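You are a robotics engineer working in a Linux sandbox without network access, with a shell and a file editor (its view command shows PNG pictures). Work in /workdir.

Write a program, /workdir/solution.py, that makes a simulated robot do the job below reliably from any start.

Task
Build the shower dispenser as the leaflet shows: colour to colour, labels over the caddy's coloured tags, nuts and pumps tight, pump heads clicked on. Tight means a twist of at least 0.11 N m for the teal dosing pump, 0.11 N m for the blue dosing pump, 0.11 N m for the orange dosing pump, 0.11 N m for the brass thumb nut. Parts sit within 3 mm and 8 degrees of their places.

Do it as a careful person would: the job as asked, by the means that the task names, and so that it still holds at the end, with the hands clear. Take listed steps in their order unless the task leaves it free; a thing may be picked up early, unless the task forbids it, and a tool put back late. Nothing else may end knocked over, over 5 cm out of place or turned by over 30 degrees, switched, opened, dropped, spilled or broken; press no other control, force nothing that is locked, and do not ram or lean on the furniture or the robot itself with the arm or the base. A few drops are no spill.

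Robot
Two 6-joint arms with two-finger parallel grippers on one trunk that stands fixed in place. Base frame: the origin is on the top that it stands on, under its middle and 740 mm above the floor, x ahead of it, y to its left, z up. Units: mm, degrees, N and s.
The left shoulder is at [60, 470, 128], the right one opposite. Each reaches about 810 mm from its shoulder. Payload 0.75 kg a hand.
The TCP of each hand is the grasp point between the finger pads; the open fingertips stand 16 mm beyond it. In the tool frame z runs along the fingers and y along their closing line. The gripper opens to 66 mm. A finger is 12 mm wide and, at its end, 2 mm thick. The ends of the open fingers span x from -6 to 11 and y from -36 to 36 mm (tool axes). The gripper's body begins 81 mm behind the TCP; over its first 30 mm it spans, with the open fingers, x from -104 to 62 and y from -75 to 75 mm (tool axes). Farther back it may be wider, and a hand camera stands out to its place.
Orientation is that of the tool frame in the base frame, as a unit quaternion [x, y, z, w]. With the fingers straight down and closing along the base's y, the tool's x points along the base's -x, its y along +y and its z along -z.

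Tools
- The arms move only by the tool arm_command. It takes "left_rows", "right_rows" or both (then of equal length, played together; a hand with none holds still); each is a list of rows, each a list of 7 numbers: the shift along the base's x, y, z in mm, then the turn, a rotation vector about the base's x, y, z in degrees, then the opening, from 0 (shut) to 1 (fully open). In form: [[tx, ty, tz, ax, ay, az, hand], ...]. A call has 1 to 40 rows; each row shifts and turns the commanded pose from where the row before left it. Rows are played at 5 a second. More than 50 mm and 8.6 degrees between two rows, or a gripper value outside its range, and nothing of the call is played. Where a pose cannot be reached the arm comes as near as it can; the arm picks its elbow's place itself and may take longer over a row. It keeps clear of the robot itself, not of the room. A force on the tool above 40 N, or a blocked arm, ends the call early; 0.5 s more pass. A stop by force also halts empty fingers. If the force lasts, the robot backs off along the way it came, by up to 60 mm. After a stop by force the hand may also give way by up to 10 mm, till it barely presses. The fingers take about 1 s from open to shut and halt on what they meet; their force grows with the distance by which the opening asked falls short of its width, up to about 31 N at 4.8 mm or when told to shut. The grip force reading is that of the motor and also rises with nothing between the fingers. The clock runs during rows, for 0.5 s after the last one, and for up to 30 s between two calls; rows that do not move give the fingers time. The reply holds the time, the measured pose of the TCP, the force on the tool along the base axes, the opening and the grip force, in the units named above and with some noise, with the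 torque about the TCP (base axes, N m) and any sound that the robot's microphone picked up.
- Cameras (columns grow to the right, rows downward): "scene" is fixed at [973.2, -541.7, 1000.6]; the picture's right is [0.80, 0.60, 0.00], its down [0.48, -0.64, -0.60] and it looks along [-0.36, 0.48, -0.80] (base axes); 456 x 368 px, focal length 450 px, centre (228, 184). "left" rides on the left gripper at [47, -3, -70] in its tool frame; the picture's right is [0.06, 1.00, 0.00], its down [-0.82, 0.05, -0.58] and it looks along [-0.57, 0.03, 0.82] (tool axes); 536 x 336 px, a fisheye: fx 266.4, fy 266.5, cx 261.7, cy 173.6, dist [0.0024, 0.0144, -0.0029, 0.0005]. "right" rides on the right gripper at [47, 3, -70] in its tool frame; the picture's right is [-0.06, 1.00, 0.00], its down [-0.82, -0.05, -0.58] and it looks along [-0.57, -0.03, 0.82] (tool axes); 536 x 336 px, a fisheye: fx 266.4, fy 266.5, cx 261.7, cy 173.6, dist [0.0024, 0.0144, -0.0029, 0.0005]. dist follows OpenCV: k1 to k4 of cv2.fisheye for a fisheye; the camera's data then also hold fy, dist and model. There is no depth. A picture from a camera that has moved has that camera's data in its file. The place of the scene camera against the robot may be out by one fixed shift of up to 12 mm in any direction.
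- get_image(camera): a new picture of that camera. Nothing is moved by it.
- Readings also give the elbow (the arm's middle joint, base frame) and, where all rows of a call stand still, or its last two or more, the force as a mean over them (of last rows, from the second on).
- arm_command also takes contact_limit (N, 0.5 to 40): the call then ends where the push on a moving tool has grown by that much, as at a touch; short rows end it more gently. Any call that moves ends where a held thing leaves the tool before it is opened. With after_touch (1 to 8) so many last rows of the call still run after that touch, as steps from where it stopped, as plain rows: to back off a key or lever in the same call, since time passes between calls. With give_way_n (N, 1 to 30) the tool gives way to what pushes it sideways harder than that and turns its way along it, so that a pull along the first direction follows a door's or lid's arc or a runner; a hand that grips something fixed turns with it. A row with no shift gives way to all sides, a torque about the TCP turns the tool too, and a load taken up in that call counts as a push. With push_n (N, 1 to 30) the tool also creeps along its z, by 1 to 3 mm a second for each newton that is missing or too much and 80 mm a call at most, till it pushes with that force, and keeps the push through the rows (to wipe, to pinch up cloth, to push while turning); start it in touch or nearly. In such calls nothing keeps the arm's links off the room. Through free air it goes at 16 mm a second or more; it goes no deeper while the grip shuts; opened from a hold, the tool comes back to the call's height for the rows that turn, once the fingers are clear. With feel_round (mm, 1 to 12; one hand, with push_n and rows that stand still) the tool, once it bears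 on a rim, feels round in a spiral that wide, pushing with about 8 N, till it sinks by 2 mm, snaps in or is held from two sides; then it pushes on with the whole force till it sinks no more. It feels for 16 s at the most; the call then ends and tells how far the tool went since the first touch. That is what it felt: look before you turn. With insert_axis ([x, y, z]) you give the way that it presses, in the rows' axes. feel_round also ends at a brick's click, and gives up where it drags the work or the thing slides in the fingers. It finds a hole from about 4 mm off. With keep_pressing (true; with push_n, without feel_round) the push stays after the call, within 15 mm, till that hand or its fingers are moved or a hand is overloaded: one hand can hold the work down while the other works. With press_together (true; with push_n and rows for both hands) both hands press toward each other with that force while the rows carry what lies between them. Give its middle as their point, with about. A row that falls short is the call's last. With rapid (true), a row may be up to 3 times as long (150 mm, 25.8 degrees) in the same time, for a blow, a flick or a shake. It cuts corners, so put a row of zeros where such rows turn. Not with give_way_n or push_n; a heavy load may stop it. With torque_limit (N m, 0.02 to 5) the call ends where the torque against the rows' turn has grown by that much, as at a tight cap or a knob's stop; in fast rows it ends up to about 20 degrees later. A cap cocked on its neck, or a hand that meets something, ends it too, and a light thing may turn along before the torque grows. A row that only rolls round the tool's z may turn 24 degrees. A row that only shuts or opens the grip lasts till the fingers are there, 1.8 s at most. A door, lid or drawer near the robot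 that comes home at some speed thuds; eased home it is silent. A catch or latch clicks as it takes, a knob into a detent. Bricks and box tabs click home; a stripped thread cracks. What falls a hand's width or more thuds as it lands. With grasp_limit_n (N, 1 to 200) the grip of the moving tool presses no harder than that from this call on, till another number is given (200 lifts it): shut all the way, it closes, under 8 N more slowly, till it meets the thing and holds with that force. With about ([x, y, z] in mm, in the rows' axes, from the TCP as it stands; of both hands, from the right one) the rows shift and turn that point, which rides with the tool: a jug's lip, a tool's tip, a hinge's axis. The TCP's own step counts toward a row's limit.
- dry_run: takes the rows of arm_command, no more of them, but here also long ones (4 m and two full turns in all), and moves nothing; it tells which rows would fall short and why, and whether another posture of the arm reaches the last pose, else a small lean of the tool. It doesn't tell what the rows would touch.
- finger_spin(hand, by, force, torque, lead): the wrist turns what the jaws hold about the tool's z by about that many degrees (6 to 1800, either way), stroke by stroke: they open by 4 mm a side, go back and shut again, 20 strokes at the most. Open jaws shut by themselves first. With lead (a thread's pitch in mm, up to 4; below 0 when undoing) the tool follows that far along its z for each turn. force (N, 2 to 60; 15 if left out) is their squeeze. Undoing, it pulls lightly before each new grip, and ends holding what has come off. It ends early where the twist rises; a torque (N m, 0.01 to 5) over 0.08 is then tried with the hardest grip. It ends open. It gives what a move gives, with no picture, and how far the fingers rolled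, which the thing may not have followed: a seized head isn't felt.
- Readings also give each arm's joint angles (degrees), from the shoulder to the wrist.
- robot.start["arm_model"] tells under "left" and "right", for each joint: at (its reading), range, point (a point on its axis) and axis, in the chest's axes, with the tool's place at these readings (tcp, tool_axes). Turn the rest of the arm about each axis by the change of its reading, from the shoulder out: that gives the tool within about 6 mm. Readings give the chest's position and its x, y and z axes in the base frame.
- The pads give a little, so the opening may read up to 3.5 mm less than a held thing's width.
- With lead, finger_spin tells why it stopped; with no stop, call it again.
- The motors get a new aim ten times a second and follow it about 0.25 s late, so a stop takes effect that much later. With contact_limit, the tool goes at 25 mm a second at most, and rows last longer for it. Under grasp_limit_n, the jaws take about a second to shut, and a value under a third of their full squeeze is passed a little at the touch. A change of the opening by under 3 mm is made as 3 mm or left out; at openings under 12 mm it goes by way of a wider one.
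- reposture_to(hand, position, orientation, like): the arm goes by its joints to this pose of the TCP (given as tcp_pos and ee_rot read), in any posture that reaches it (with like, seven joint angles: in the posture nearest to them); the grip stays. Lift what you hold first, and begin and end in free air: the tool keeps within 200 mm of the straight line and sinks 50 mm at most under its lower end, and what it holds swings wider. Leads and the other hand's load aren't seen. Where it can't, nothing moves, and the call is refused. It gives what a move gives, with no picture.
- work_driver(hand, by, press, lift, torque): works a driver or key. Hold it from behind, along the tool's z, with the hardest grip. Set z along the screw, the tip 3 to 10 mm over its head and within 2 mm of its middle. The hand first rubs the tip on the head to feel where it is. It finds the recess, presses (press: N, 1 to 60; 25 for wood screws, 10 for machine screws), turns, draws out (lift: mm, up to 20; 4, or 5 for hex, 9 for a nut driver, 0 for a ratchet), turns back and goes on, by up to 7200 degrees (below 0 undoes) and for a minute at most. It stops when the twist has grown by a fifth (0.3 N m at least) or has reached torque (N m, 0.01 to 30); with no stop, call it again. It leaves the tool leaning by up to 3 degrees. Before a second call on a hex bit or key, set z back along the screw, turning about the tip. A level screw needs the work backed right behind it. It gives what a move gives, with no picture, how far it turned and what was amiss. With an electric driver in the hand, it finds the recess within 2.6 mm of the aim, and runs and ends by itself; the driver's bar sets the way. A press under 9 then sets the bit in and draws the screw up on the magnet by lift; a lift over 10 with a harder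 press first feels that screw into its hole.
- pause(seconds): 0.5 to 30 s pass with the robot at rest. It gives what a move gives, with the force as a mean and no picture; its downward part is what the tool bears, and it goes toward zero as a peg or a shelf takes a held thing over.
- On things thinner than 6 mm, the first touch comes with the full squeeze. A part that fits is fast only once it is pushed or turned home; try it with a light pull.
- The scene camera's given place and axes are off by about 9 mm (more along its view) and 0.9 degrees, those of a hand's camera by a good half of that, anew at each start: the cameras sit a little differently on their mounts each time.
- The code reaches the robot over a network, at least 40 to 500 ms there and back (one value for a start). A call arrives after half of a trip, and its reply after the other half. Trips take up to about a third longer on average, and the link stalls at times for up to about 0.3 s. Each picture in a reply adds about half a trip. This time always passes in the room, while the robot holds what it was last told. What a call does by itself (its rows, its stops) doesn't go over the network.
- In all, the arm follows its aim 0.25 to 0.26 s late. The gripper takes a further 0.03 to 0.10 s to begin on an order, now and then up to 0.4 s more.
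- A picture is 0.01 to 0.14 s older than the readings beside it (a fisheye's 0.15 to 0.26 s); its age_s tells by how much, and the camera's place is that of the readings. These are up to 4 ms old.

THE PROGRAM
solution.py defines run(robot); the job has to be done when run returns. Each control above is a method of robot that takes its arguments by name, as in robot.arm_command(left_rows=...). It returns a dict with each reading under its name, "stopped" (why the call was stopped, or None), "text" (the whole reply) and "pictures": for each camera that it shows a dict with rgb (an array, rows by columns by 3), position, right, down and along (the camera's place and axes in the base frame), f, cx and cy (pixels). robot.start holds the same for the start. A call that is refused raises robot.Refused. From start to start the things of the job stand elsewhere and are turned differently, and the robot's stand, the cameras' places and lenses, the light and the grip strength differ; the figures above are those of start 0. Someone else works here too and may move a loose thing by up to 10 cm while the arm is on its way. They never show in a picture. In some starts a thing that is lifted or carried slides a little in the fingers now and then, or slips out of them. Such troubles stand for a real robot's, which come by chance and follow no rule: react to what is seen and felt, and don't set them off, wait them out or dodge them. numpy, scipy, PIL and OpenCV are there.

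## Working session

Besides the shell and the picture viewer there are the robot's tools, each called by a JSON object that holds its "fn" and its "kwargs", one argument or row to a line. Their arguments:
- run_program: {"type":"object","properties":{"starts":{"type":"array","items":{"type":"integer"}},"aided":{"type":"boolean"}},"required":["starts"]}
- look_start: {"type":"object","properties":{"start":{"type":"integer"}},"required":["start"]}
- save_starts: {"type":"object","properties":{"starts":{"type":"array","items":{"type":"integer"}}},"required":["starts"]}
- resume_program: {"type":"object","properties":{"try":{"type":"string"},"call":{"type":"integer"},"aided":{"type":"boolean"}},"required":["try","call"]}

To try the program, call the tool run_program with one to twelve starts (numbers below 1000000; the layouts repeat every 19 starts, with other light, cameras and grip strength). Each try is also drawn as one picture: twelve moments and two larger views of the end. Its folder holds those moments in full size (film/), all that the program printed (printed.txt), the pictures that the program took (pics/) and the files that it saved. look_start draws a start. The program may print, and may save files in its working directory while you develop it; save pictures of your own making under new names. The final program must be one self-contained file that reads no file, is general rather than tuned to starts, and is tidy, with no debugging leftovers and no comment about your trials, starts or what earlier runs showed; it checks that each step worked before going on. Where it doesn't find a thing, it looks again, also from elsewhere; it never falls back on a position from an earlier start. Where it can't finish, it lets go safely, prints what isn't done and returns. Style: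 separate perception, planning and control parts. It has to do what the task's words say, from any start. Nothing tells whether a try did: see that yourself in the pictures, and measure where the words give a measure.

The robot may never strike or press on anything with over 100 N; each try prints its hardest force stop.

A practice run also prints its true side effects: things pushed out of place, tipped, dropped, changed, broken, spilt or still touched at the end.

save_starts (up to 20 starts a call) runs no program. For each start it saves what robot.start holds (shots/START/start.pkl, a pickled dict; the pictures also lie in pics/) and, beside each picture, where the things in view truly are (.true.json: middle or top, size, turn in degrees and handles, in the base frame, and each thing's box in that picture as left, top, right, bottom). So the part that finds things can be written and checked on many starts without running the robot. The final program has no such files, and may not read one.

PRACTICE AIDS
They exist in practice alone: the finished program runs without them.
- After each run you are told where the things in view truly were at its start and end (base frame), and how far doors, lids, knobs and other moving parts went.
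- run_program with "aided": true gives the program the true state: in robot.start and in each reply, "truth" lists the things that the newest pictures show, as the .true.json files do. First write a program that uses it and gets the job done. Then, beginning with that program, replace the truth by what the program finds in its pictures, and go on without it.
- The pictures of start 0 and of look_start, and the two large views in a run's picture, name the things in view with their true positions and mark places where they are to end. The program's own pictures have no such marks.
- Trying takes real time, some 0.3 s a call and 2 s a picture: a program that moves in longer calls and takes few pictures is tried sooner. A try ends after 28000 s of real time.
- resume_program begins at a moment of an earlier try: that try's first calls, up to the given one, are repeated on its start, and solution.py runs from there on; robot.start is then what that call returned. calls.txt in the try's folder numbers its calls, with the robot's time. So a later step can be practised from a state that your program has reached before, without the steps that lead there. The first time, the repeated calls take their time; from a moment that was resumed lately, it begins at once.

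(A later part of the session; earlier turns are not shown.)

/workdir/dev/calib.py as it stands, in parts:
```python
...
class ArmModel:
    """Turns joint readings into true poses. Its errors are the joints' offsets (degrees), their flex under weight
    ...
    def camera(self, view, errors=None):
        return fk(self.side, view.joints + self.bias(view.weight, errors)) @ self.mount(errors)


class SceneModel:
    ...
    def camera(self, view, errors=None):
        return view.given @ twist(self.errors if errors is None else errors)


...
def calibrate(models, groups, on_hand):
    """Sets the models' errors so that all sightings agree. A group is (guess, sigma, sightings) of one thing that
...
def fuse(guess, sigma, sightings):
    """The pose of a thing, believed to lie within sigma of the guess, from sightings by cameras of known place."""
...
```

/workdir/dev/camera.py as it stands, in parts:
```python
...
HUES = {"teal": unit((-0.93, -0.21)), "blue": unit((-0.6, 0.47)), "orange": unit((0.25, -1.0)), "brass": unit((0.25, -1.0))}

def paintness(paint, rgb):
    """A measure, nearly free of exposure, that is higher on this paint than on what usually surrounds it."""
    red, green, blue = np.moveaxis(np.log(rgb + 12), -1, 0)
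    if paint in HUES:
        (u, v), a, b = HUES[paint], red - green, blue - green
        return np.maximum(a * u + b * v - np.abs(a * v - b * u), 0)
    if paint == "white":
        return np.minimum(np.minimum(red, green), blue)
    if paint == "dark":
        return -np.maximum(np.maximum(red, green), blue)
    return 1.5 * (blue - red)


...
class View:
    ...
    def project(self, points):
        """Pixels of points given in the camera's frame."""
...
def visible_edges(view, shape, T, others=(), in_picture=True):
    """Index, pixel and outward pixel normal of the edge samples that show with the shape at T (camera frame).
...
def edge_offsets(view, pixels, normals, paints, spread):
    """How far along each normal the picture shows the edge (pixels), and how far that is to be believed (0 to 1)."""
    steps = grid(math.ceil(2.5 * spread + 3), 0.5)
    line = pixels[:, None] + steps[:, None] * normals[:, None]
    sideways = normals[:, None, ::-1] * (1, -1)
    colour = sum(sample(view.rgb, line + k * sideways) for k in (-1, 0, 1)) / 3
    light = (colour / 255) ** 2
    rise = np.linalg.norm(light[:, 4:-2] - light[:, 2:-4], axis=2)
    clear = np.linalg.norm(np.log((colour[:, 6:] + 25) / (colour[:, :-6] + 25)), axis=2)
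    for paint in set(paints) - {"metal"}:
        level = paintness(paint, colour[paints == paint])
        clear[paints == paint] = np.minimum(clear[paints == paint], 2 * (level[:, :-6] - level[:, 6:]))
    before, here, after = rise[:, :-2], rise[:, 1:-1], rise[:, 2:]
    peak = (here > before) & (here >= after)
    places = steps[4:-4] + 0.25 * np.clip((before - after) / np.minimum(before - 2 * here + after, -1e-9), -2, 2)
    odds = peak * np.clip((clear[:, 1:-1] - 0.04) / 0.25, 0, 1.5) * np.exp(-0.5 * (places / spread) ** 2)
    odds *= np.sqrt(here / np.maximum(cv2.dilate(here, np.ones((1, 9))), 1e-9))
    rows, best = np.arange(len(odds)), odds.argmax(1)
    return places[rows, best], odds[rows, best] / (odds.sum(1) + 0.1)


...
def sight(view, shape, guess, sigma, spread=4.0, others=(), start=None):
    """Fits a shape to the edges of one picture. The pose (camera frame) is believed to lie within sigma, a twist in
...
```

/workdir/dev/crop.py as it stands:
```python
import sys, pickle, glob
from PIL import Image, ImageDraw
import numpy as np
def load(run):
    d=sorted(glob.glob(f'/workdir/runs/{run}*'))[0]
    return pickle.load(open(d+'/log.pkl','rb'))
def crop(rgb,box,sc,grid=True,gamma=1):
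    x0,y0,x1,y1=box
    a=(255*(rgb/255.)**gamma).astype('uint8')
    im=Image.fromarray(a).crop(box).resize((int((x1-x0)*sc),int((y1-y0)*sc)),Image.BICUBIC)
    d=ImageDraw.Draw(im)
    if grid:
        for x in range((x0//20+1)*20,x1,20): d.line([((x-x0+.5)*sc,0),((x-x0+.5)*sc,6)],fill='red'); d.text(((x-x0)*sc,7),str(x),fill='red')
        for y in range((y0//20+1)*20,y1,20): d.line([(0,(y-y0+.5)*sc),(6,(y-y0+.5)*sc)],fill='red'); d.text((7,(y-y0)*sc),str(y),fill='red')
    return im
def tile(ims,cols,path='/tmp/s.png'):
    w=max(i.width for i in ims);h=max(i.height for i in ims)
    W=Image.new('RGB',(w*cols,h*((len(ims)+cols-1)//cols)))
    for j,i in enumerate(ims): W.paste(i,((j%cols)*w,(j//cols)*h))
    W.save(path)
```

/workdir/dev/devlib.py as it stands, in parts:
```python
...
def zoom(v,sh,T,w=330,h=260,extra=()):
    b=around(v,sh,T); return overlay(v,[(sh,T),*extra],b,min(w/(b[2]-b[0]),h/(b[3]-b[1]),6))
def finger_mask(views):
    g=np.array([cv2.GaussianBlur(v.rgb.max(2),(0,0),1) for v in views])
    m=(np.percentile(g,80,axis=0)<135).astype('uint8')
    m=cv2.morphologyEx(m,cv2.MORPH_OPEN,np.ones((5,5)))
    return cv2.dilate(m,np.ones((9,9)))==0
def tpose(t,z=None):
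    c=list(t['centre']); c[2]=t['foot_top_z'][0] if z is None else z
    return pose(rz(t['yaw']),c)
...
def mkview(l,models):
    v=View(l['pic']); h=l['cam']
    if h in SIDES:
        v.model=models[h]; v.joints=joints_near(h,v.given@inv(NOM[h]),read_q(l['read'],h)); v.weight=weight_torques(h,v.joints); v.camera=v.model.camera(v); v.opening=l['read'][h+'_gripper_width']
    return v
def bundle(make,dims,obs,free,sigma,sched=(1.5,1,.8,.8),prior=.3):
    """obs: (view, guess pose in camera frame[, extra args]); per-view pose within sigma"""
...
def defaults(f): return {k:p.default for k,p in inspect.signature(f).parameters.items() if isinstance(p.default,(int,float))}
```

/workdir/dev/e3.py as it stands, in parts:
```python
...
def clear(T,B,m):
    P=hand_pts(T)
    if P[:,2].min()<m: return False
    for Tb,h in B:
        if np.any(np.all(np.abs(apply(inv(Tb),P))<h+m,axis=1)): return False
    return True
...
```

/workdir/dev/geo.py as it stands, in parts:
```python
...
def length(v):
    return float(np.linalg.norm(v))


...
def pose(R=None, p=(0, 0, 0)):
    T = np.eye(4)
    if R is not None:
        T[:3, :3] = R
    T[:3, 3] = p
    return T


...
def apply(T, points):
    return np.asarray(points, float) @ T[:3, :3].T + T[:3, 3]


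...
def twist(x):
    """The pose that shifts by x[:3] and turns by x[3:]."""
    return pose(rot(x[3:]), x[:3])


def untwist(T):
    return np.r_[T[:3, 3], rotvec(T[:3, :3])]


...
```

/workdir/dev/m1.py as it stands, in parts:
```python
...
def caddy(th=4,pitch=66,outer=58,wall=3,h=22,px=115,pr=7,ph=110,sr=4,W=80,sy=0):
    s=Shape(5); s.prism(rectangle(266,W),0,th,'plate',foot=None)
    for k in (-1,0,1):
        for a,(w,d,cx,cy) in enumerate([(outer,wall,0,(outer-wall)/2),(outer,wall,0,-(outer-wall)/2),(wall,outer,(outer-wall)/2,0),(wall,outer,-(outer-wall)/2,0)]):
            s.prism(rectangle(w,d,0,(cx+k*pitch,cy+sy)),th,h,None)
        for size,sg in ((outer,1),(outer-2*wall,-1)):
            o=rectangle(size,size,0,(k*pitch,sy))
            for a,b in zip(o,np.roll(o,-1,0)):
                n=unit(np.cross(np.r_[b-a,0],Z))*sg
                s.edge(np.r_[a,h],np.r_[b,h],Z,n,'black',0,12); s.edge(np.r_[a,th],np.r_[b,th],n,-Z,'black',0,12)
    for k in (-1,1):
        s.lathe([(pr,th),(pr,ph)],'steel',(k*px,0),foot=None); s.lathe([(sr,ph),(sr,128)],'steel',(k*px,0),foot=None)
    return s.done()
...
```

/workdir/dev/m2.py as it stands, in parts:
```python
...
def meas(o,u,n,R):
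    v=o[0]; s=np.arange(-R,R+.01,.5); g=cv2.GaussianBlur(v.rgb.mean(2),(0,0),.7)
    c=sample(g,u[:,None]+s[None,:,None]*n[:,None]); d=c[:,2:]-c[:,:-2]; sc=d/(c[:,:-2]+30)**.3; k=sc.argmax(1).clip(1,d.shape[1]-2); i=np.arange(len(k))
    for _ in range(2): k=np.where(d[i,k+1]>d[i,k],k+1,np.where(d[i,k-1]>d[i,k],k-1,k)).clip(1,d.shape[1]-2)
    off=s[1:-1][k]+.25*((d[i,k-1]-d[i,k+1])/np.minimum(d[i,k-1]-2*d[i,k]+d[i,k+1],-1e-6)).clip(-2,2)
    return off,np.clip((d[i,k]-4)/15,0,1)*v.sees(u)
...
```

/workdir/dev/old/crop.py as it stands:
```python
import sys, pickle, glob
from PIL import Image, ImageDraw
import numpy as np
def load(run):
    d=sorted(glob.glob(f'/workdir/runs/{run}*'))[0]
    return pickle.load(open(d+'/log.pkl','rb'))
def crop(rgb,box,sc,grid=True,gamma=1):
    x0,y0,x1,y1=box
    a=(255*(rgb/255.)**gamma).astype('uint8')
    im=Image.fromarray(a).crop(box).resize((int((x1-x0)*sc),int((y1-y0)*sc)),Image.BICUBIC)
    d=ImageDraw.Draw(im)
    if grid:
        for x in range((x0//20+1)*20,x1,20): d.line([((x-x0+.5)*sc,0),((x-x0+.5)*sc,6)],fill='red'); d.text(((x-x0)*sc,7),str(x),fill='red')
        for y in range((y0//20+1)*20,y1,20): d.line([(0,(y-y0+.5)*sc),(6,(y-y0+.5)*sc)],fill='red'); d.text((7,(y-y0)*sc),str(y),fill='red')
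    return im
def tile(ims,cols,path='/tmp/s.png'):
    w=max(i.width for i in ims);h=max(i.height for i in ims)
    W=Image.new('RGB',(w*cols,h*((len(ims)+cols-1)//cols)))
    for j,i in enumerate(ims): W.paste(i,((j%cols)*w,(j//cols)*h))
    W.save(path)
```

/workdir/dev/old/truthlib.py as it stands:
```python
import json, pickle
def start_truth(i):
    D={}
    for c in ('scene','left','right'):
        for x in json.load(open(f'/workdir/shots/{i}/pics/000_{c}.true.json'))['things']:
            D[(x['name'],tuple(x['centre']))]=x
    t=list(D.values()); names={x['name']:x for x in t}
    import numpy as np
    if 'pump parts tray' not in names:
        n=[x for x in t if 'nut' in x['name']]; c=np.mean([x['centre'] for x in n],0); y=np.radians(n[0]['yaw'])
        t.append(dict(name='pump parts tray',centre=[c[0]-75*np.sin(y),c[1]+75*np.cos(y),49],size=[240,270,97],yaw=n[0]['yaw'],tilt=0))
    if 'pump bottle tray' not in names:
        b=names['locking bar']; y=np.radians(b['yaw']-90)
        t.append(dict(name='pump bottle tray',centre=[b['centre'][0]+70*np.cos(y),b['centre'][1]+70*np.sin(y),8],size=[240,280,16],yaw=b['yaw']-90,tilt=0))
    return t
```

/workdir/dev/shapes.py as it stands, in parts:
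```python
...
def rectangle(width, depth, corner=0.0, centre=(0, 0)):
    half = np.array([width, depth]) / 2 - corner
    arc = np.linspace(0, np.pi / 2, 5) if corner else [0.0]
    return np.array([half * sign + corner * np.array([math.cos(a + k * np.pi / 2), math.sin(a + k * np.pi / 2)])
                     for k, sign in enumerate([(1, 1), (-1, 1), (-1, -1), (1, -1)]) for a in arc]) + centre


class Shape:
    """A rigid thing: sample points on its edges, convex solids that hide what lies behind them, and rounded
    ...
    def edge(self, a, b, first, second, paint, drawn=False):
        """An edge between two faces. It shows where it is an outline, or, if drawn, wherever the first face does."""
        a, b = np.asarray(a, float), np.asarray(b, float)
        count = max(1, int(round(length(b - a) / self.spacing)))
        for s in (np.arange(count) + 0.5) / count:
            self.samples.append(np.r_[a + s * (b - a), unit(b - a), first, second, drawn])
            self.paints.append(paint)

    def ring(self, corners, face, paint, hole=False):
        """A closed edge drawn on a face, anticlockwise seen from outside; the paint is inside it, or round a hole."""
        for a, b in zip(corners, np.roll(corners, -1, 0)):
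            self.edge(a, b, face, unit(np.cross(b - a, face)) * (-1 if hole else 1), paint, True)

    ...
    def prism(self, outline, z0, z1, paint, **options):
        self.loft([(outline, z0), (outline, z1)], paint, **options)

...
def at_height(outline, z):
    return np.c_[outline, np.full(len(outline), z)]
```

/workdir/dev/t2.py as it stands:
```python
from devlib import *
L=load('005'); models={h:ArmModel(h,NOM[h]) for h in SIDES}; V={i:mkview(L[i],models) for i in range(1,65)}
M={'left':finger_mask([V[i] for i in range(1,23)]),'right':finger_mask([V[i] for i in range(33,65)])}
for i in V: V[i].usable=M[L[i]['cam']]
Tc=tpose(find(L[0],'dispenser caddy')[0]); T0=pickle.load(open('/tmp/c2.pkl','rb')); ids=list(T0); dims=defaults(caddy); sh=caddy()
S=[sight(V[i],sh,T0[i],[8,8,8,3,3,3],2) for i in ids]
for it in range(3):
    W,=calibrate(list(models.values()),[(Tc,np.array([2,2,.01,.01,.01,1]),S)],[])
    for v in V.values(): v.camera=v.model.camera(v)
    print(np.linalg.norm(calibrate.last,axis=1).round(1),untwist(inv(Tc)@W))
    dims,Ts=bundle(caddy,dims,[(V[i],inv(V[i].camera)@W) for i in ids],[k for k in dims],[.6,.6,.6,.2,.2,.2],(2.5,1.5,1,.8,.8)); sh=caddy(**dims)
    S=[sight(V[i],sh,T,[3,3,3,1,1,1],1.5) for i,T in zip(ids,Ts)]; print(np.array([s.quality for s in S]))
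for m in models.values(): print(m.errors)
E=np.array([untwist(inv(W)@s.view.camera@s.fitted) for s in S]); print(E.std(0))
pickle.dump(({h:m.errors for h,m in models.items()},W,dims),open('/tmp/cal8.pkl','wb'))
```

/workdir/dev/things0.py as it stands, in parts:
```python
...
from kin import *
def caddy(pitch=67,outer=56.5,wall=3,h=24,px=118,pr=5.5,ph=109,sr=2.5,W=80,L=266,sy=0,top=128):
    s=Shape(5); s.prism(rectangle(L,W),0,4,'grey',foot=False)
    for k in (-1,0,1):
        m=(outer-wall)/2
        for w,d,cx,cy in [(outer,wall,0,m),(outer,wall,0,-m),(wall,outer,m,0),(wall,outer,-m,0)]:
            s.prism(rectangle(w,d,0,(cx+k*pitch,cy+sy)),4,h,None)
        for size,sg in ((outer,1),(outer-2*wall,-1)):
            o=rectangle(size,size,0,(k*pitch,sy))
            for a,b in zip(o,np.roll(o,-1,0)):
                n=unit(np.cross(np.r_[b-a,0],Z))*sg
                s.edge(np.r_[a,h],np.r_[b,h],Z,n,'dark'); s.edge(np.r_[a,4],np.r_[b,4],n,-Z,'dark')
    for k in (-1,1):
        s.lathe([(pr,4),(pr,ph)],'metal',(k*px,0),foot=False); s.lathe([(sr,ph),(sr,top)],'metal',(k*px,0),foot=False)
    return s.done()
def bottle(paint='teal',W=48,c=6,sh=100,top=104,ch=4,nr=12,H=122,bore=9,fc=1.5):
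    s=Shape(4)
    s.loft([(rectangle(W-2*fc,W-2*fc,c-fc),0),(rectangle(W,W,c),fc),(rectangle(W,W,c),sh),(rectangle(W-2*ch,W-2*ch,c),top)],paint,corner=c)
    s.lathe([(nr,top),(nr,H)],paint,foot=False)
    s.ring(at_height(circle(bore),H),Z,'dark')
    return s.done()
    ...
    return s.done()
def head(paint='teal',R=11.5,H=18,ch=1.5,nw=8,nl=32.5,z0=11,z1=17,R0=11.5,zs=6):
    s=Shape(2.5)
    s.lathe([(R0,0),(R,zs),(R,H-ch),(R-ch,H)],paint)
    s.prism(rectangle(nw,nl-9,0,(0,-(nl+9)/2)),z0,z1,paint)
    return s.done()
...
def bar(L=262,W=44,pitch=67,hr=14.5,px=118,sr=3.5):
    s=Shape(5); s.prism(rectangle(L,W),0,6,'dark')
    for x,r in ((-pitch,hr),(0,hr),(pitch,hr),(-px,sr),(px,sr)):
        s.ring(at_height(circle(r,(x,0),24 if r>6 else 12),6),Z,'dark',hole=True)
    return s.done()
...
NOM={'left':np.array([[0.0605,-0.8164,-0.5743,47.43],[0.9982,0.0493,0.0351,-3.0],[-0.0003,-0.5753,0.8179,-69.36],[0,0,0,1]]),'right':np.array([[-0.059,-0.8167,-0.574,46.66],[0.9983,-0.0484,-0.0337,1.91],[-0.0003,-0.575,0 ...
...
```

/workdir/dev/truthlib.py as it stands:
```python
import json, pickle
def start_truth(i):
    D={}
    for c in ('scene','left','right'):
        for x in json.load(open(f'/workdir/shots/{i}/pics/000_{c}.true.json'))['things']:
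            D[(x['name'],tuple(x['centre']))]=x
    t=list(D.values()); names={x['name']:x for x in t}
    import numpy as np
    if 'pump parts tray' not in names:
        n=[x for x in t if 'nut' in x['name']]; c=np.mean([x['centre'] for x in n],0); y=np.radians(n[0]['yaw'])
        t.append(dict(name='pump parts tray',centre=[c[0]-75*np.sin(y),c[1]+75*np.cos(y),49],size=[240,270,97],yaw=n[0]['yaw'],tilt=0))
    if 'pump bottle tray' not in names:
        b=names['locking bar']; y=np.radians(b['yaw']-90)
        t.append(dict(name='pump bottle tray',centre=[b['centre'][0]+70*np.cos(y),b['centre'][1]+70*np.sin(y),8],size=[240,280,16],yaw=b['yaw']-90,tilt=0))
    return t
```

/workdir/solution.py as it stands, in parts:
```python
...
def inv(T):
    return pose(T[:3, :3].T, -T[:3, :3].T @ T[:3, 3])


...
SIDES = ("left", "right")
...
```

```bash
cd /workdir/dev; cat > t3.py <<'E'
from devlib import *
L=load('005'); err,W,dims=pickle.load(open('/tmp/cal8.pkl','rb')); models={h:ArmModel(h,NOM[h]) for h in SIDES}
for h in SIDES: models[h].errors=err[h]
V={i:mkview(L[i],models) for i in range(1,65)}
M={'left':finger_mask([V[i] for i in range(1,23)]),'right':finger_mask([V[i] for i in range(33,65)])}
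for i in V: V[i].usable=M[L[i]['cam']]
print({k:v for k,v in L[1]['pic'].items() if k!='rgb'})
import copy
free=list(dims)
for h,ids in (('left',range(1,15)),('right',range(33,47))):
    d=dict(dims); Ts=[inv(V[i].camera)@W for i in ids]; lens=np.zeros(6); v0=copy.copy(V[ids[0]])
    def setl(v,x): v.focal=v0.focal*(1+x[:2]/100); v.centre=v0.centre+x[2:4]; v.dist=v0.dist+np.r_[x[4:6]/100,0,0]
    for sp in (3,2,1.5,1,.8,.8):
        sh=caddy(**d); D=[(caddy(**{**d,f:d[f]+1e-5}).points-sh.points)/1e-5 for f in free]; n=len(free)+6
        pr=np.r_[[50 if f in('L','W') else .3 for f in free],[.1]*6]; H=np.diag(pr); b=np.zeros(n); b[free.index('L')]=50*(266-d['L']); b[free.index('W')]=50*(80-d['W']); back=[];R=[]
        for i,T in zip(ids,Ts):
            v=V[i]; setl(v,lens); idx,pix,nor=visible_edges(v,sh,T); off,w=edge_offsets(v,pix,nor,sh.paints[idx],sp); R.append(off[w>.5]); w=np.sqrt(w)/(.4*sp)/2; p=sh.points[idx]
            jac=lambda q:((v.project(apply(T,q))-pix)*nor).sum(1)/1e-2*w
            A=np.array([jac(apply(twist(e*1e-2),p)) for e in np.eye(6)]).T; B=[jac(p+1e-2*x[idx]) for x in D]
            for e in np.eye(6): setl(v,lens+1e-2*e); B.append(jac(p))
            setl(v,lens); B=np.array(B).T; r=off*w; Ai=np.linalg.inv(A.T@A); H+=B.T@B-B.T@A@Ai@A.T@B; b+=B.T@r-B.T@A@Ai@A.T@r; back.append((Ai,A,B,r))
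        x=np.linalg.solve(H,b); lens+=x[-6:]
        for f,e in zip(free,x): d[f]+=e
        Ts=[T@twist(Ai@A.T@(r-B@x)) for T,(Ai,A,B,r) in zip(Ts,back)]
    print(h,{k:round(float(v),2) for k,v in d.items()},lens,np.sqrt(np.diag(np.linalg.inv(H)))[-6:],np.concatenate(R).std())
    if h=='left': ims=[zoom(V[i],sh,T,660,420) for i,T in zip(ids,Ts) if i in (2,8)]
tile(ims,2)
E
time python3 t3.py
```

```text
{'position': array([397.8, -13. , 324.1]), 'right': array([-0.98, -0.12, -0.18]), 'down': array([-0.16,  0.96,  0.22]), 'along': array([ 0.15,  0.24, -0.96]), 'f': 266.4, 'cx': 261.7, 'cy': 173.6, 'fy': 266.5, 'dist': array([ 0.  ,  0.01, -0.  ,  0.  ]), 'model': 'fisheye', 'age_s': 0.222}
left {'pitch': 66.96, 'outer': 55.54, 'wall': 3.18, 'h': 23.29, 'px': 119.28, 'pr': 5.47, 'ph': 106.87, 'sr': 2.25, 'W': 79.03, 'L': 266.29, 'sy': -0.35, 'top': 123.86} [ 0.27  0.2  -1.02 -0.1  -0.07  0.08] [0.16 0.16 0.73 0.93 0.42 0.7 ] 0.4503329289320184
right {'pitch': 67.04, 'outer': 55.75, 'wall': 3.19, 'h': 23.24, 'px': 119.56, 'pr': 5.56, 'ph': 106.01, 'sr': 1.96, 'W': 78.71, 'L': 266.38, 'sy': -0.14, 'top': 124.29} [ 0.2   0.32 -0.54 -0.76 -0.22  1.24] [0.15 0.16 0.92 0.9  0.43 0.7 ] 0.42760886332739145
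real	0m5.856s
user	0m5.795s
sys	0m0.184s
```

View /tmp/s.png

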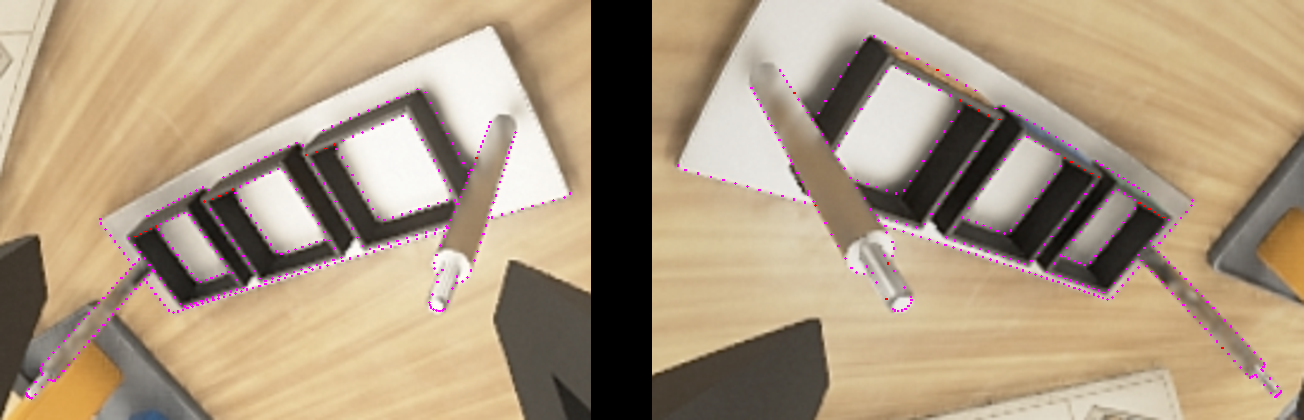

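```bash
cd /workdir/dev; python3 - <<'E'
import re
s=open('things0.py').read()
s=s.replace("def caddy(pitch=67,outer=56.5,wall=3,h=24,px=118,pr=5.5,ph=109,sr=2.5,W=80,L=266,sy=0,top=128):","def caddy(pitch=67,outer=55.8,wall=3.2,h=27,px=119.4,pr=5.5,ph=110.3,sr=2.2,W=79,L=266.3,sy=0,top=128,th=7.7):")
s=s.replace("rectangle(L,W),0,4,","rectangle(L,W),0,th,").replace("cy+sy)),4,h","cy+sy)),th,h").replace("np.r_[a,4],np.r_[b,4]","np.r_[a,th],np.r_[b,th]").replace("(pr,4)","(pr,th)")
open('things0.py','w').write(s)
s=open('t2.py').read()
s=s.replace("[k for k in dims]","[k for k in dims if k not in('top','L','sy')]").replace("range(3)","range(2)").replace("S=[sight(V[i],sh,T0[i],[8,8,8,3,3,3],2)","S=[sight(V[i],sh,T0[i]@pose(None,(0,0,-3.7)),[8,8,8,3,3,3],3)")
open('t2.py','w').write(s)
E
python3 t2.py; cat > t4.py <<'E'
from devlib import *
err,W,dims=pickle.load(open('/tmp/cal8.pkl','rb')); models={h:ArmModel(h,NOM[h]) for h in SIDES}
for h in SIDES: models[h].errors=err[h]
L=load('005'); L6=load('006'); V={i:mkview(L[i],models) for i in range(1,65)}; V.update({100+i:mkview(l,models) for i,l in enumerate(L6)})
M={'left':finger_mask([V[i] for i in range(1,23)]),'right':finger_mask([V[i] for i in range(33,65)])}
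for i in V: V[i].usable=M[V[i].model.side]
from truthlib import start_truth
TR=start_truth(8)
def tr(n,k=0): return [t for t in TR if t['name']==n][k]
def measure(make,items,ids,sigma,free=None,rounds=2,minq=.35,far=330):
    dims=defaults(make)
    for it in range(rounds):
        obs=[]
        for k,(Wg,args) in enumerate(items):
            sh=make(*args,**dims); S=[]
            for i in ids:
                T=inv(V[i].camera)@Wg
                if length(apply(T,sh.middle))>far: continue
                s=sight(V[i],sh,T,np.array(sigma)+[1,1,1,.3,.3,.3],5 if it==0 else 2.5)
                if s and s.quality>minq and s.count>25: S.append(s)
            Wn=fuse(Wg,sigma,S); print(args,len(S),np.array([s.quality for s in S]).mean().round(2),untwist(inv(Wg)@Wn)); items[k]=(Wn,args)
            obs+=[(s.view,inv(s.view.camera)@Wn,*args) for s in S]
        dims,Ts=bundle(make,dims,obs,free or list(dims),[.5,.5,.5,.5,.5,.5],(3,2,1.5,1,.8))
    o=sorted(range(len(obs)),key=lambda k:length(Ts[k][:3,3]))
    return [zoom(obs[k][0],make(*obs[k][2:],**dims),Ts[k]) for k in o[:4]]
if __name__=='__main__':
    LEFT=list(range(15,23))+list(range(100,109)); RIGHT=list(range(47,65))+[109,110]
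    ims=measure(bottle,[(tpose(tr(c+' pump bottle')),(c,)) for c in ('teal','blue','orange')],RIGHT,[3,3,3,.1,.1,1])
    ims+=measure(bar,[(tpose(tr('locking bar')),())],RIGHT,[3,3,3,.1,.1,1])
    ims+=measure(nut,[(tpose(tr('brass thumb nut',k)),()) for k in (0,1)],LEFT,[3,3,3,.1,.1,.1])
    tile(ims,4)
E
time python3 t4.py
```

```text
[ 1.   2.3  4.4  1.4  1.9  1.9  3.4  8.8  3.1  2.6  1.9  1.4  1.9  2.   3.1  1.6  3.8  1.   1.3  5.8  2.5  1.6  1.8  4.6 10.8  1.4  5.3  5.3] [-1.59  2.43 -0.    0.   -0.   -0.32]
pitch=66.91±0.03 outer=55.66±0.06 wall=3.27±0.06 h=27.38±0.11 px=119.29±0.06 pr=5.56±0.03 ph=110.38±0.13 sr=2.13±0.04 W=78.59±0.07 th=8.07±0.10 | rms 0.44 swell -0.04
[0.95 0.86 0.95 0.96 0.89 0.93 0.86 0.82 0.86 0.91 0.92 0.91 0.93 0.89 0.88 0.95 0.92 0.92 0.88 0.84 0.93 0.95 0.94 0.85 0.89 0.91 0.91 0.89]
[1.  1.5 4.4 1.5 1.6 1.9 3.8 2.  2.8 2.6 1.7 1.8 2.6 1.7 2.7 0.7 4.  1.6 1.1 2.9 2.  1.8 1.6 0.9 2.6 1.7 4.8 1.6] [-1.46  2.1   0.   -0.   -0.   -0.31]
pitch=66.87±0.03 outer=55.64±0.06 wall=3.28±0.06 h=27.39±0.11 px=119.25±0.06 pr=5.56±0.03 ph=110.27±0.13 sr=2.07±0.04 W=78.57±0.07 th=8.07±0.10 | rms 0.44 swell -0.05
[0.95 0.85 0.95 0.96 0.89 0.93 0.87 0.82 0.86 0.91 0.92 0.91 0.93 0.89 0.87 0.95 0.92 0.92 0.88 0.83 0.94 0.95 0.95 0.85 0.89 0.91 0.92 0.89]
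[-0.05  0.01 -2.71  0.38  0.6   5.47  0.   -0.01  0.07 -0.72 -0.31  0.1   0.04 -2.44  5.    0.09  0.23  0.12]
[-1.26  0.35 -1.08  2.05  2.44  3.85  0.   -0.05 -0.44 -0.56 -0.51  0.13 -1.35 -3.41  4.19  0.1   0.18  0.17]
[0.63 0.53 0.42 0.16 0.16 0.1 ]
('teal',) 16 0.79 [-4.86  3.15  2.03  0.08  0.21  0.02]
('blue',) 18 0.83 [-2.36  3.7   0.7  -0.01  0.    0.06]
('orange',) 14 0.75 [-3.5   3.94  2.1  -0.09  0.09  1.15]Traceback (most recent call last):
  File "/workdir/dev/t4.py", line 28, in <module>
    ims=measure(bottle,[(tpose(tr(c+' pump bottle')),(c,)) for c in ('teal','blue','orange')],RIGHT,[3,3,3,.1,.1,1])
  File "/workdir/dev/t4.py", line 23, in measure
    dims,Ts=bundle(make,dims,obs,free or list(dims),[.5,.5,.5,.5,.5,.5],(3,2,1.5,1,.8))
            ~~~~~~^^^^^^^^^^^^^^^^^^^^^^^^^^^^^^^^^^^^^^^^^^^^^^^^^^^^^^^^^^^^^^^^^^^^^
  File "/workdir/dev/devlib.py", line 47, in bundle
    sh=make(*a,**dims); memo[a]=sh,[(make(*a,**{**dims,f:dims[f]+1e-5}).points-sh.points)/1e-5 for f in free]
                                     ~~~~~~~~~~~~~~~~~~~~~~~~~~~~~~~~~~~~~~~~~^~~~~~~~~~
ValueError: operands could not be broadcast together with shapes (984,3) (952,3) 

real	0m1.853s
user	0m1.937s
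sys	0m0.093s
```

View /tmp/s.png

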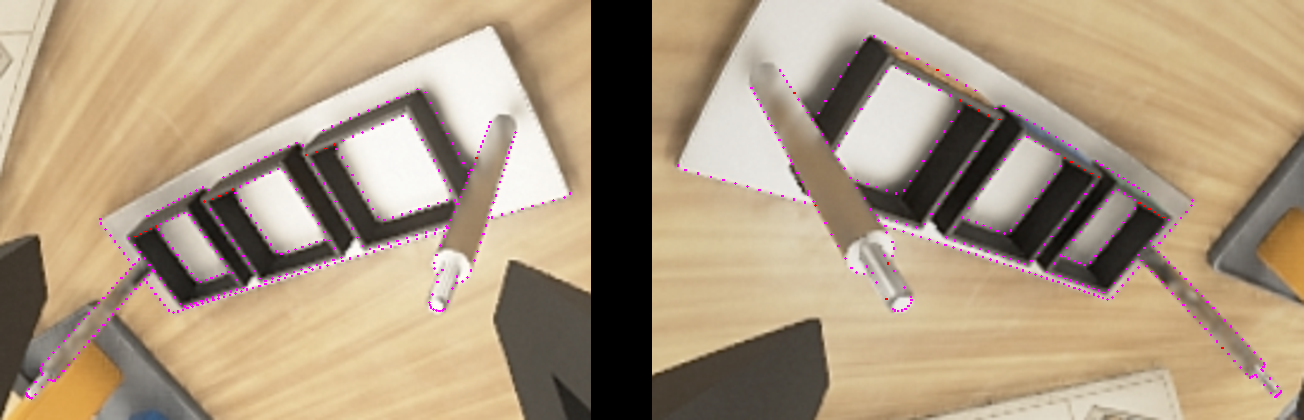

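```bash
cd /workdir/dev; sed -i 's|count = max(1, int(round(length(b - a) / self.spacing)))|count = max(1, int(length(b - a) / self.spacing + 0.43))|' shapes.py
python3 - <<'E'
s=open('things0.py').read()
s=s.replace("pitch=67,outer=55.8,wall=3.2,h=27,px=119.4,pr=5.5,ph=110.3,sr=2.2,W=79,L=266.3,sy=0,top=128,th=7.7","pitch=66.9,outer=55.6,wall=3.3,h=27.4,px=119.2,pr=5.55,ph=110.3,sr=2.1,W=78.6,L=266.3,sy=0,top=128,th=8")
open('things0.py','w').write(s)
E
cat > t4.py <<'E'
from devlib import *
err,W,dims=pickle.load(open('/tmp/cal8.pkl','rb')); models={h:ArmModel(h,NOM[h]) for h in SIDES}
for h in SIDES: models[h].errors=err[h]
L=load('005'); L6=load('006'); V={i:mkview(L[i],models) for i in range(1,65)}; V.update({100+i:mkview(l,models) for i,l in enumerate(L6)})
M={'left':finger_mask([V[i] for i in range(1,23)]),'right':finger_mask([V[i] for i in range(33,65)])}
for i in V: V[i].usable=M[V[i].model.side]
from truthlib import start_truth
TR=start_truth(8)
def tr(n,k=0): return [t for t in TR if t['name']==n][k]
COL=('teal','blue','orange')
LEFT=list(range(15,23))+list(range(100,109)); RIGHT=list(range(47,65))+[109,110]; CAD=list(range(1,15))+list(range(33,47))
K={'caddy':(caddy,[(tpose(tr('dispenser caddy')),())],CAD),
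 'bottle':(bottle,[(tpose(tr(c+' pump bottle')),(c,)) for c in COL],RIGHT),
 'bar':(bar,[(tpose(tr('locking bar')),())],RIGHT),
 'nut':(nut,[(tpose(tr('brass thumb nut',k)),()) for k in (0,1)],LEFT),
 'head':(head,[(tpose(tr(c+' pump head')),(c,)) for c in COL],LEFT)}
DIM={k:defaults(K[k][0]) for k in K}; CUR={(k,j):it[0] for k in K for j,it in enumerate(K[k][1])}
FIX={'caddy':('top','sy','th'),'bottle':('H',),'bar':(),'nut':(),'head':()}
for rnd in range(3):
    groups=[];keys=[]
    for k,(make,items,ids) in K.items():
        for j,(Wg,args) in enumerate(items):
            sh=make(*args,**DIM[k]); S=[]
            for i in ids:
                T=inv(V[i].camera)@CUR[k,j]
                if length(apply(T,sh.middle))>330: continue
                s=sight(V[i],sh,T,np.array([4,4,4,1,1,1.5] if rnd==0 else [1.5,1.5,1.5,.5,.5,.5]),7 if rnd==0 else 3)
                if s and s.quality>.5 and s.count>25: S.append(s)
            groups.append((Wg,np.array([.35,.35,.25,.03,.03,.35]),S)); keys.append((k,j))
    P=calibrate(list(models.values()),groups,[])
    for v in V.values(): v.camera=v.model.camera(v)
    CUR=dict(zip(keys,P)); n=0; ims=[]
    for key,g in zip(keys,groups):
        r=np.linalg.norm(calibrate.last[n:n+len(g[2])],axis=1); n+=len(g[2])
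        if rnd==2: print(key,len(r),np.median(r).round(1),r.max().round(1),np.mean([s.quality for s in g[2]]).round(2),untwist(inv(g[0])@CUR[key]))
    for k,(make,items,ids) in K.items():
        obs=[(s.view,inv(s.view.camera)@CUR[key],*items[key[1]][1]) for key,g in zip(keys,groups) if key[0]==k for s in g[2]]
        DIM[k],Ts=bundle(make,DIM[k],obs,[f for f in DIM[k] if f not in FIX[k]],[.4,.4,.4,.2,.2,.2],(2.5,1.5,1,.8))
        o=sorted(range(len(obs)),key=lambda j:length(Ts[j][:3,3]))
        if k!='caddy': ims+=[zoom(obs[j][0],make(*obs[j][2:],**DIM[k]),Ts[j],330,230) for j in (o[0],o[2],o[4])]
for m in models.values(): print(m.errors)
pickle.dump(({h:m.errors for h,m in models.items()},CUR,DIM),open('/tmp/cal8b.pkl','wb'))
tile(ims,4)
E
time python3 t4.py | tail -22
```

```text
pitch=66.55±0.03 outer=55.25±0.07 wall=3.17±0.06 h=27.70±0.08 px=118.57±0.06 pr=5.56±0.03 ph=110.02±0.11 sr=1.97±0.03 W=78.36±0.08 L=265.32±0.14 | rms 0.47 swell -0.08
W=48.10±0.04 c=8.50±0.07 sh=96.15±0.05 top=100.25±0.05 ch=2.97±0.07 nr=12.04±0.02 bore=8.63±0.02 fc=1.65±0.07 | rms 0.43 swell -0.17
L=266.65±0.20 W=44.97±0.07 pitch=66.17±0.06 hr=10.44±0.03 px=119.14±0.10 sr=0.06±0.05 | rms 0.6 swell 0.08
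R=13.28±0.03 H=17.89±0.23 ch=2.72±0.21 fc=1.86±0.15 | rms 0.36 swell -0.01
R=11.48±0.02 H=18.07±0.15 ch=2.30±0.17 nw=6.77±0.04 nl=31.40±0.03 z0=11.15±0.06 z1=15.96±0.07 R0=11.49±0.03 zs=11.36±1.58 | rms 0.49 swell -0.07
('caddy', 0) 28 3.9 6.7 0.9 [-0.11  0.4  -0.47 -0.02 -0.02 -0.25]
('bottle', 0) 17 3.2 7.0 0.9 [-2.23  0.38  0.41 -0.05  0.   -0.42]
('bottle', 1) 18 3.3 10.0 0.91 [-1.56  0.85  0.24 -0.04 -0.02 -0.13]
('bottle', 2) 14 3.5 11.6 0.84 [-1.63  1.25  0.26 -0.01 -0.02  0.2 ]
('bar', 0) 16 8.6 18.3 0.65 [ 0.57  1.91 -1.07  0.    0.   -0.29]
('nut', 0) 10 3.6 8.4 0.94 [-0.43 -2.01  0.35  0.   -0.    0.03]
('nut', 1) 9 4.4 10.1 0.94 [-0.08 -1.78  0.15  0.   -0.    0.03]
('head', 0) 13 8.1 11.4 0.92 [-0.98  5.45  0.02 -0.   -0.   -0.75]
('head', 1) 11 13.9 17.1 0.89 [ 1.34  4.71 -0.02 -0.01  0.    0.23]
('head', 2) 13 6.4 9.4 0.92 [ 0.09  5.1   0.21 -0.01  0.    0.14]
pitch=66.44±0.03 outer=55.17±0.07 wall=3.17±0.06 h=27.70±0.08 px=118.36±0.06 pr=5.55±0.03 ph=109.93±0.11 sr=1.93±0.03 W=78.25±0.08 L=264.91±0.14 | rms 0.46 swell -0.08
W=48.05±0.04 c=8.51±0.07 sh=96.16±0.06 top=100.25±0.05 ch=2.96±0.07 nr=12.02±0.02 bore=8.62±0.02 fc=1.76±0.07 | rms 0.43 swell -0.15
L=266.89±0.20 W=45.14±0.07 pitch=66.36±0.06 hr=10.25±0.04 px=119.45±0.10 sr=-0.23±0.06 | rms 0.6 swell 0.06
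R=13.22±0.03 H=18.12±0.24 ch=2.75±0.23 fc=2.10±0.15 | rms 0.39 swell -0.01
R=11.46±0.02 H=18.04±0.15 ch=2.23±0.17 nw=6.71±0.04 nl=31.34±0.03 z0=11.14±0.06 z1=16.00±0.06 R0=11.45±0.03 zs=13.07±1.78 | rms 0.47 swell -0.07
[-0.19  0.72 -5.25  0.33  0.84  5.66  0.   -0.04  0.5  -0.76  0.77  0.01  0.19 -2.57  6.84  0.11  0.16  0.07]
[-1.17  1.5  -0.44  1.83  2.39  3.93  0.   -0.14 -0.77 -1.16  0.07  0.75 -1.07 -3.19  5.92  0.13  0.22  0.19]
real	0m52.391s
user	0m52.325s
sys	0m0.201s
```

View /tmp/s.png

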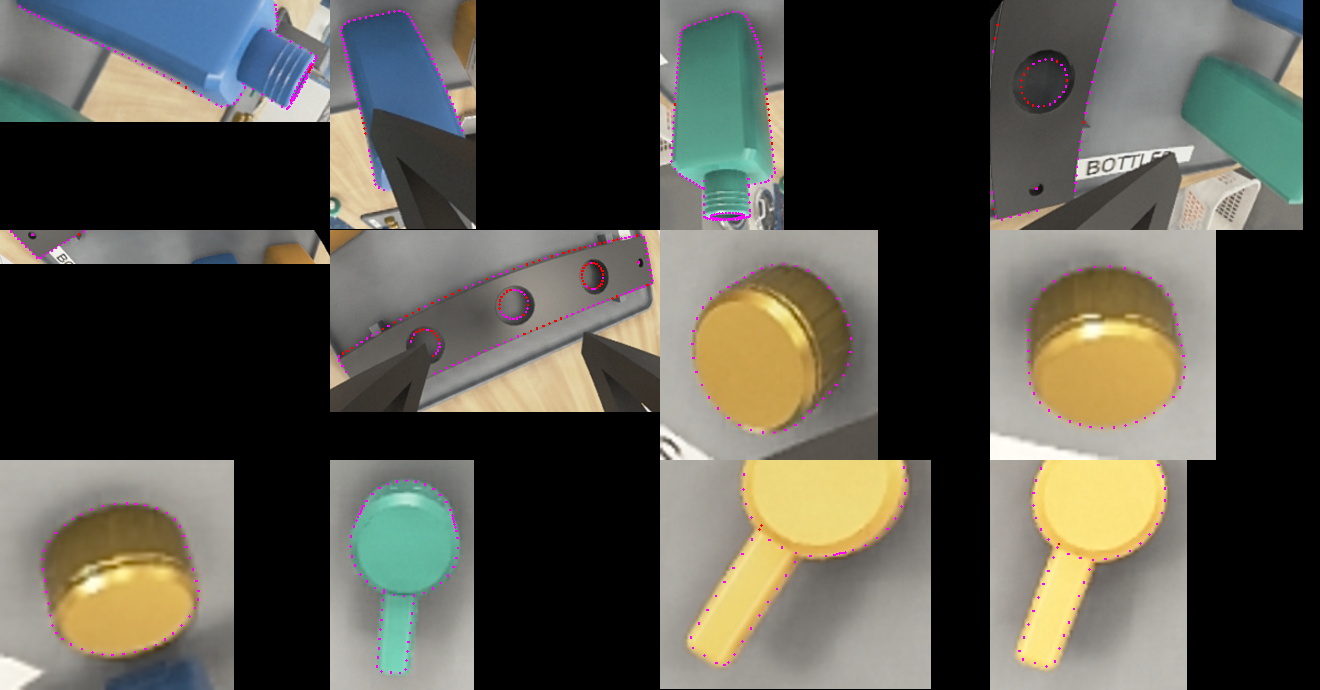

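```bash
cd /workdir/dev; python3 - <<'E'
s=open('things0.py').read()
s=s.replace("Z,'dark',hole=True","Z,'metal',hole=True").replace("c=6,sh=100,top=104,ch=4,nr=12,H=122,bore=9,fc=1.5","c=8.5,sh=96,top=100,ch=3,nr=12,H=122,bore=8.6,fc=1.7").replace("ch=1.5,nw=8,nl=32.5,z0=11,z1=17,R0=11.5,zs=6","ch=2,nw=7.5,nl=32,z0=11,z1=16").replace("[(R0,0),(R,zs),(R,H-ch)","[(R,0),(R,H-ch)")
s=s.replace("s=Shape(5); s.prism(rectangle(L,W),0,6,'dark')","s=Shape(5); s.prism(rectangle(L,W),0,6,None); s.ring(at_height(rectangle(L,W),6),Z,'metal')")
open('things0.py','w').write(s)
s=open('t4.py').read()
s=s.replace("(tpose(tr(c+' pump head')),(c,))","(tpose(tr(c+' pump head'))@pose(None,(0,10.4,0)),(c,))").replace("for rnd in range(3)","for rnd in range(2)").replace("rnd==2","rnd==1").replace("/tmp/cal8b.pkl'","/tmp/cal8b.pkl'").replace("cal8.pkl","cal8.pkl")
open('t4.py','w').write(s)
s=open('camera.py').read()
s=s.replace("""        clear[paints == paint] = np""","""        if paint in HUES and MODE == 1:
            o = colour[paints == paint] @ OPP[paint]
            rise[paints == paint] = np.maximum(o[:, 2:-4] - o[:, 4:-2], 0)
        if paint in HUES and MODE == 2:
            rise[paints == paint] = np.maximum(level[:, 2:-4] - level[:, 4:-2], 0)
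        clear[paints == paint] = np""").replace("light = (colour / 255) ** 2","light = (colour / 255) ** GAMMA")
s=s.replace("def paintness","import os\nMODE=int(os.environ.get('MODE',0));GAMMA=float(os.environ.get('GAMMA',2))\nOPP={k:np.float32(v) for k,v in dict(teal=(-1,.8,.2),blue=(-.8,-.2,1),orange=(.6,.4,-1),brass=(.6,.4,-1)).items()}\ndef paintness")
open('camera.py','w').write(s)
E
(MODE=0 python3 t4.py | tail -17 > /tmp/o0) & (MODE=2 python3 t4.py | tail -17 > /tmp/o2); wait;  MODE=1 GAMMA=1 python3 t4.py | tail -17 > /tmp/o1; cat /tmp/o0 /tmp/o1; tail -7 /tmp/o2
```

```text
('caddy', 0) 28 2.7 6.5 0.9 [ 0.63  1.04 -0.86 -0.02 -0.03 -0.27]
('bottle', 0) 17 3.0 6.8 0.9 [-1.97  0.56  0.29 -0.05 -0.   -0.43]
('bottle', 1) 18 3.2 10.0 0.91 [-1.3   1.05  0.16 -0.04 -0.02 -0.14]
('bottle', 2) 14 3.4 11.2 0.84 [-1.39  1.42  0.19 -0.01 -0.03  0.18]
('bar', 0) 17 2.8 12.4 0.92 [ 1.48  2.56 -0.55 -0.    0.04 -0.27]
('nut', 0) 10 2.4 8.2 0.95 [ 0.26 -0.16  0.11 -0.   -0.    0.03]
('nut', 1) 10 2.8 9.4 0.93 [ 0.46  0.04  0.03 -0.   -0.    0.02]
('head', 0) 13 3.1 7.4 0.91 [ 0.17  0.9   0.23  0.01 -0.   -1.19]
('head', 1) 11 2.7 8.4 0.9 [-0.96  0.19  0.24  0.01 -0.   -0.02]
('head', 2) 13 3.9 11.7 0.92 [ 0.68 -0.02  0.2  -0.01  0.   -0.  ]
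pitch=66.59±0.03 outer=55.31±0.07 wall=3.20±0.06 h=27.60±0.08 px=118.66±0.06 pr=5.56±0.03 ph=109.99±0.11 sr=1.95±0.03 W=78.35±0.08 L=265.41±0.14 | rms 0.46 swell -0.07
W=48.02±0.04 c=8.51±0.07 sh=96.17±0.06 top=100.28±0.05 ch=2.98±0.07 nr=12.01±0.02 bore=8.61±0.02 fc=1.83±0.07 | rms 0.43 swell -0.16
L=264.80±0.19 W=44.04±0.06 pitch=66.42±0.05 hr=13.79±0.03 px=118.87±0.08 sr=4.12±0.04 | rms 0.39 swell -0.01
R=13.30±0.03 H=17.02±0.24 ch=2.90±0.23 fc=0.72±0.15 | rms 0.39 swell -0.01
R=11.44±0.02 H=18.06±0.15 ch=2.17±0.16 nw=6.72±0.04 nl=31.43±0.03 z0=11.04±0.06 z1=15.97±0.06 | rms 0.42 swell -0.06
[-0.26  0.01 -2.24  0.4   0.58  5.34  0.   -0.01 -0.06 -0.66  0.04  0.07 -0.08 -2.92  6.31  0.03  0.23  0.12]
[-1.13  1.47 -0.45  1.87  2.32  3.95  0.   -0.14 -0.74 -1.17  0.02  0.71 -1.24 -3.22  5.92  0.14  0.22  0.2 ]
('caddy', 0) 28 2.8 6.5 0.9 [ 0.59  1.04 -0.75 -0.02 -0.03 -0.26]
('bottle', 0) 17 3.0 6.4 0.93 [-1.79  0.43  0.23 -0.05 -0.   -0.36]
('bottle', 1) 18 2.9 6.9 0.92 [-1.16  1.11  0.15 -0.04 -0.01 -0.07]
('bottle', 2) 14 3.1 10.2 0.85 [-1.6   1.5   0.26 -0.02 -0.03 -0.12]
('bar', 0) 17 2.8 6.0 0.93 [ 1.46  2.58 -0.59 -0.    0.04 -0.27]
('nut', 0) 10 2.6 7.7 0.97 [ 0.26 -0.19 -0.01  0.    0.   -0.07]
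('nut', 1) 10 3.5 12.8 0.91 [ 0.45  0.12 -0.03 -0.   -0.    0.02]
('head', 0) 13 2.2 10.2 0.95 [ 0.15  0.8   0.1  -0.   -0.   -0.31]
('head', 1) 11 2.2 4.6 0.97 [-0.95  0.2   0.34  0.01 -0.01 -0.22]
('head', 2) 13 2.5 8.4 0.97 [ 0.8  -0.16  0.38  0.01  0.   -0.39]
pitch=66.66±0.03 outer=55.03±0.07 wall=2.90±0.06 h=26.99±0.08 px=118.69±0.06 pr=5.52±0.03 ph=110.12±0.11 sr=2.05±0.03 W=78.63±0.08 L=265.64±0.14 | rms 0.48 swell -0.13
W=47.94±0.04 c=8.69±0.07 sh=96.00±0.06 top=100.06±0.05 ch=2.74±0.07 nr=11.97±0.02 bore=8.47±0.02 fc=1.94±0.07 | rms 0.37 swell -0.12
L=264.27±0.19 W=43.99±0.06 pitch=66.36±0.05 hr=13.70±0.03 px=118.84±0.08 sr=3.96±0.04 | rms 0.37 swell 0.01
R=12.63±0.03 H=17.05±0.23 ch=2.25±0.22 fc=0.84±0.15 | rms 0.41 swell -0.03
R=11.47±0.02 H=17.63±0.15 ch=1.60±0.16 nw=7.26±0.04 nl=31.62±0.03 z0=11.25±0.06 z1=15.59±0.06 | rms 0.29 swell 0.01
[-0.23  0.05 -2.16  0.36  0.59  5.4   0.   -0.01 -0.08 -0.62  0.03  0.11 -0.09 -2.79  6.57  0.09  0.23  0.12]
[-1.12  1.43 -0.33  1.85  2.29  3.94  0.   -0.14 -0.76 -1.19  0.03  0.78 -1.33 -3.07  5.89  0.16  0.23  0.21]
pitch=66.62±0.03 outer=55.34±0.07 wall=3.21±0.06 h=27.57±0.08 px=118.70±0.06 pr=5.56±0.03 ph=110.04±0.11 sr=1.97±0.03 W=78.36±0.08 L=265.47±0.14 | rms 0.46 swell -0.07
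W=46.95±0.04 c=8.20±0.07 sh=96.11±0.06 top=100.49±0.05 ch=2.75±0.06 nr=11.73±0.02 bore=8.62±0.02 fc=1.32±0.07 | rms 0.51 swell -0.19
L=265.02±0.19 W=44.07±0.06 pitch=66.47±0.05 hr=13.80±0.03 px=118.96±0.08 sr=4.12±0.04 | rms 0.39 swell -0.02
R=12.68±0.03 H=15.96±0.24 ch=1.49±0.23 fc=1.37±0.15 | rms 0.3 swell -0.02
R=11.29±0.02 H=18.52±0.15 ch=2.24±0.16 nw=7.22±0.04 nl=31.55±0.03 z0=11.07±0.06 z1=15.56±0.06 | rms 0.41 swell 0.03
[-0.24  0.11 -1.82  0.36  0.59  5.41  0.   -0.02 -0.17 -0.61  0.12  0.09 -0.12 -2.67  6.5   0.1   0.23  0.12]
[-1.12  1.54 -0.37  1.82  2.31  3.92  0.   -0.14 -0.77 -1.27 -0.    0.66 -1.36 -2.87  5.41  0.18  0.24  0.21]
```

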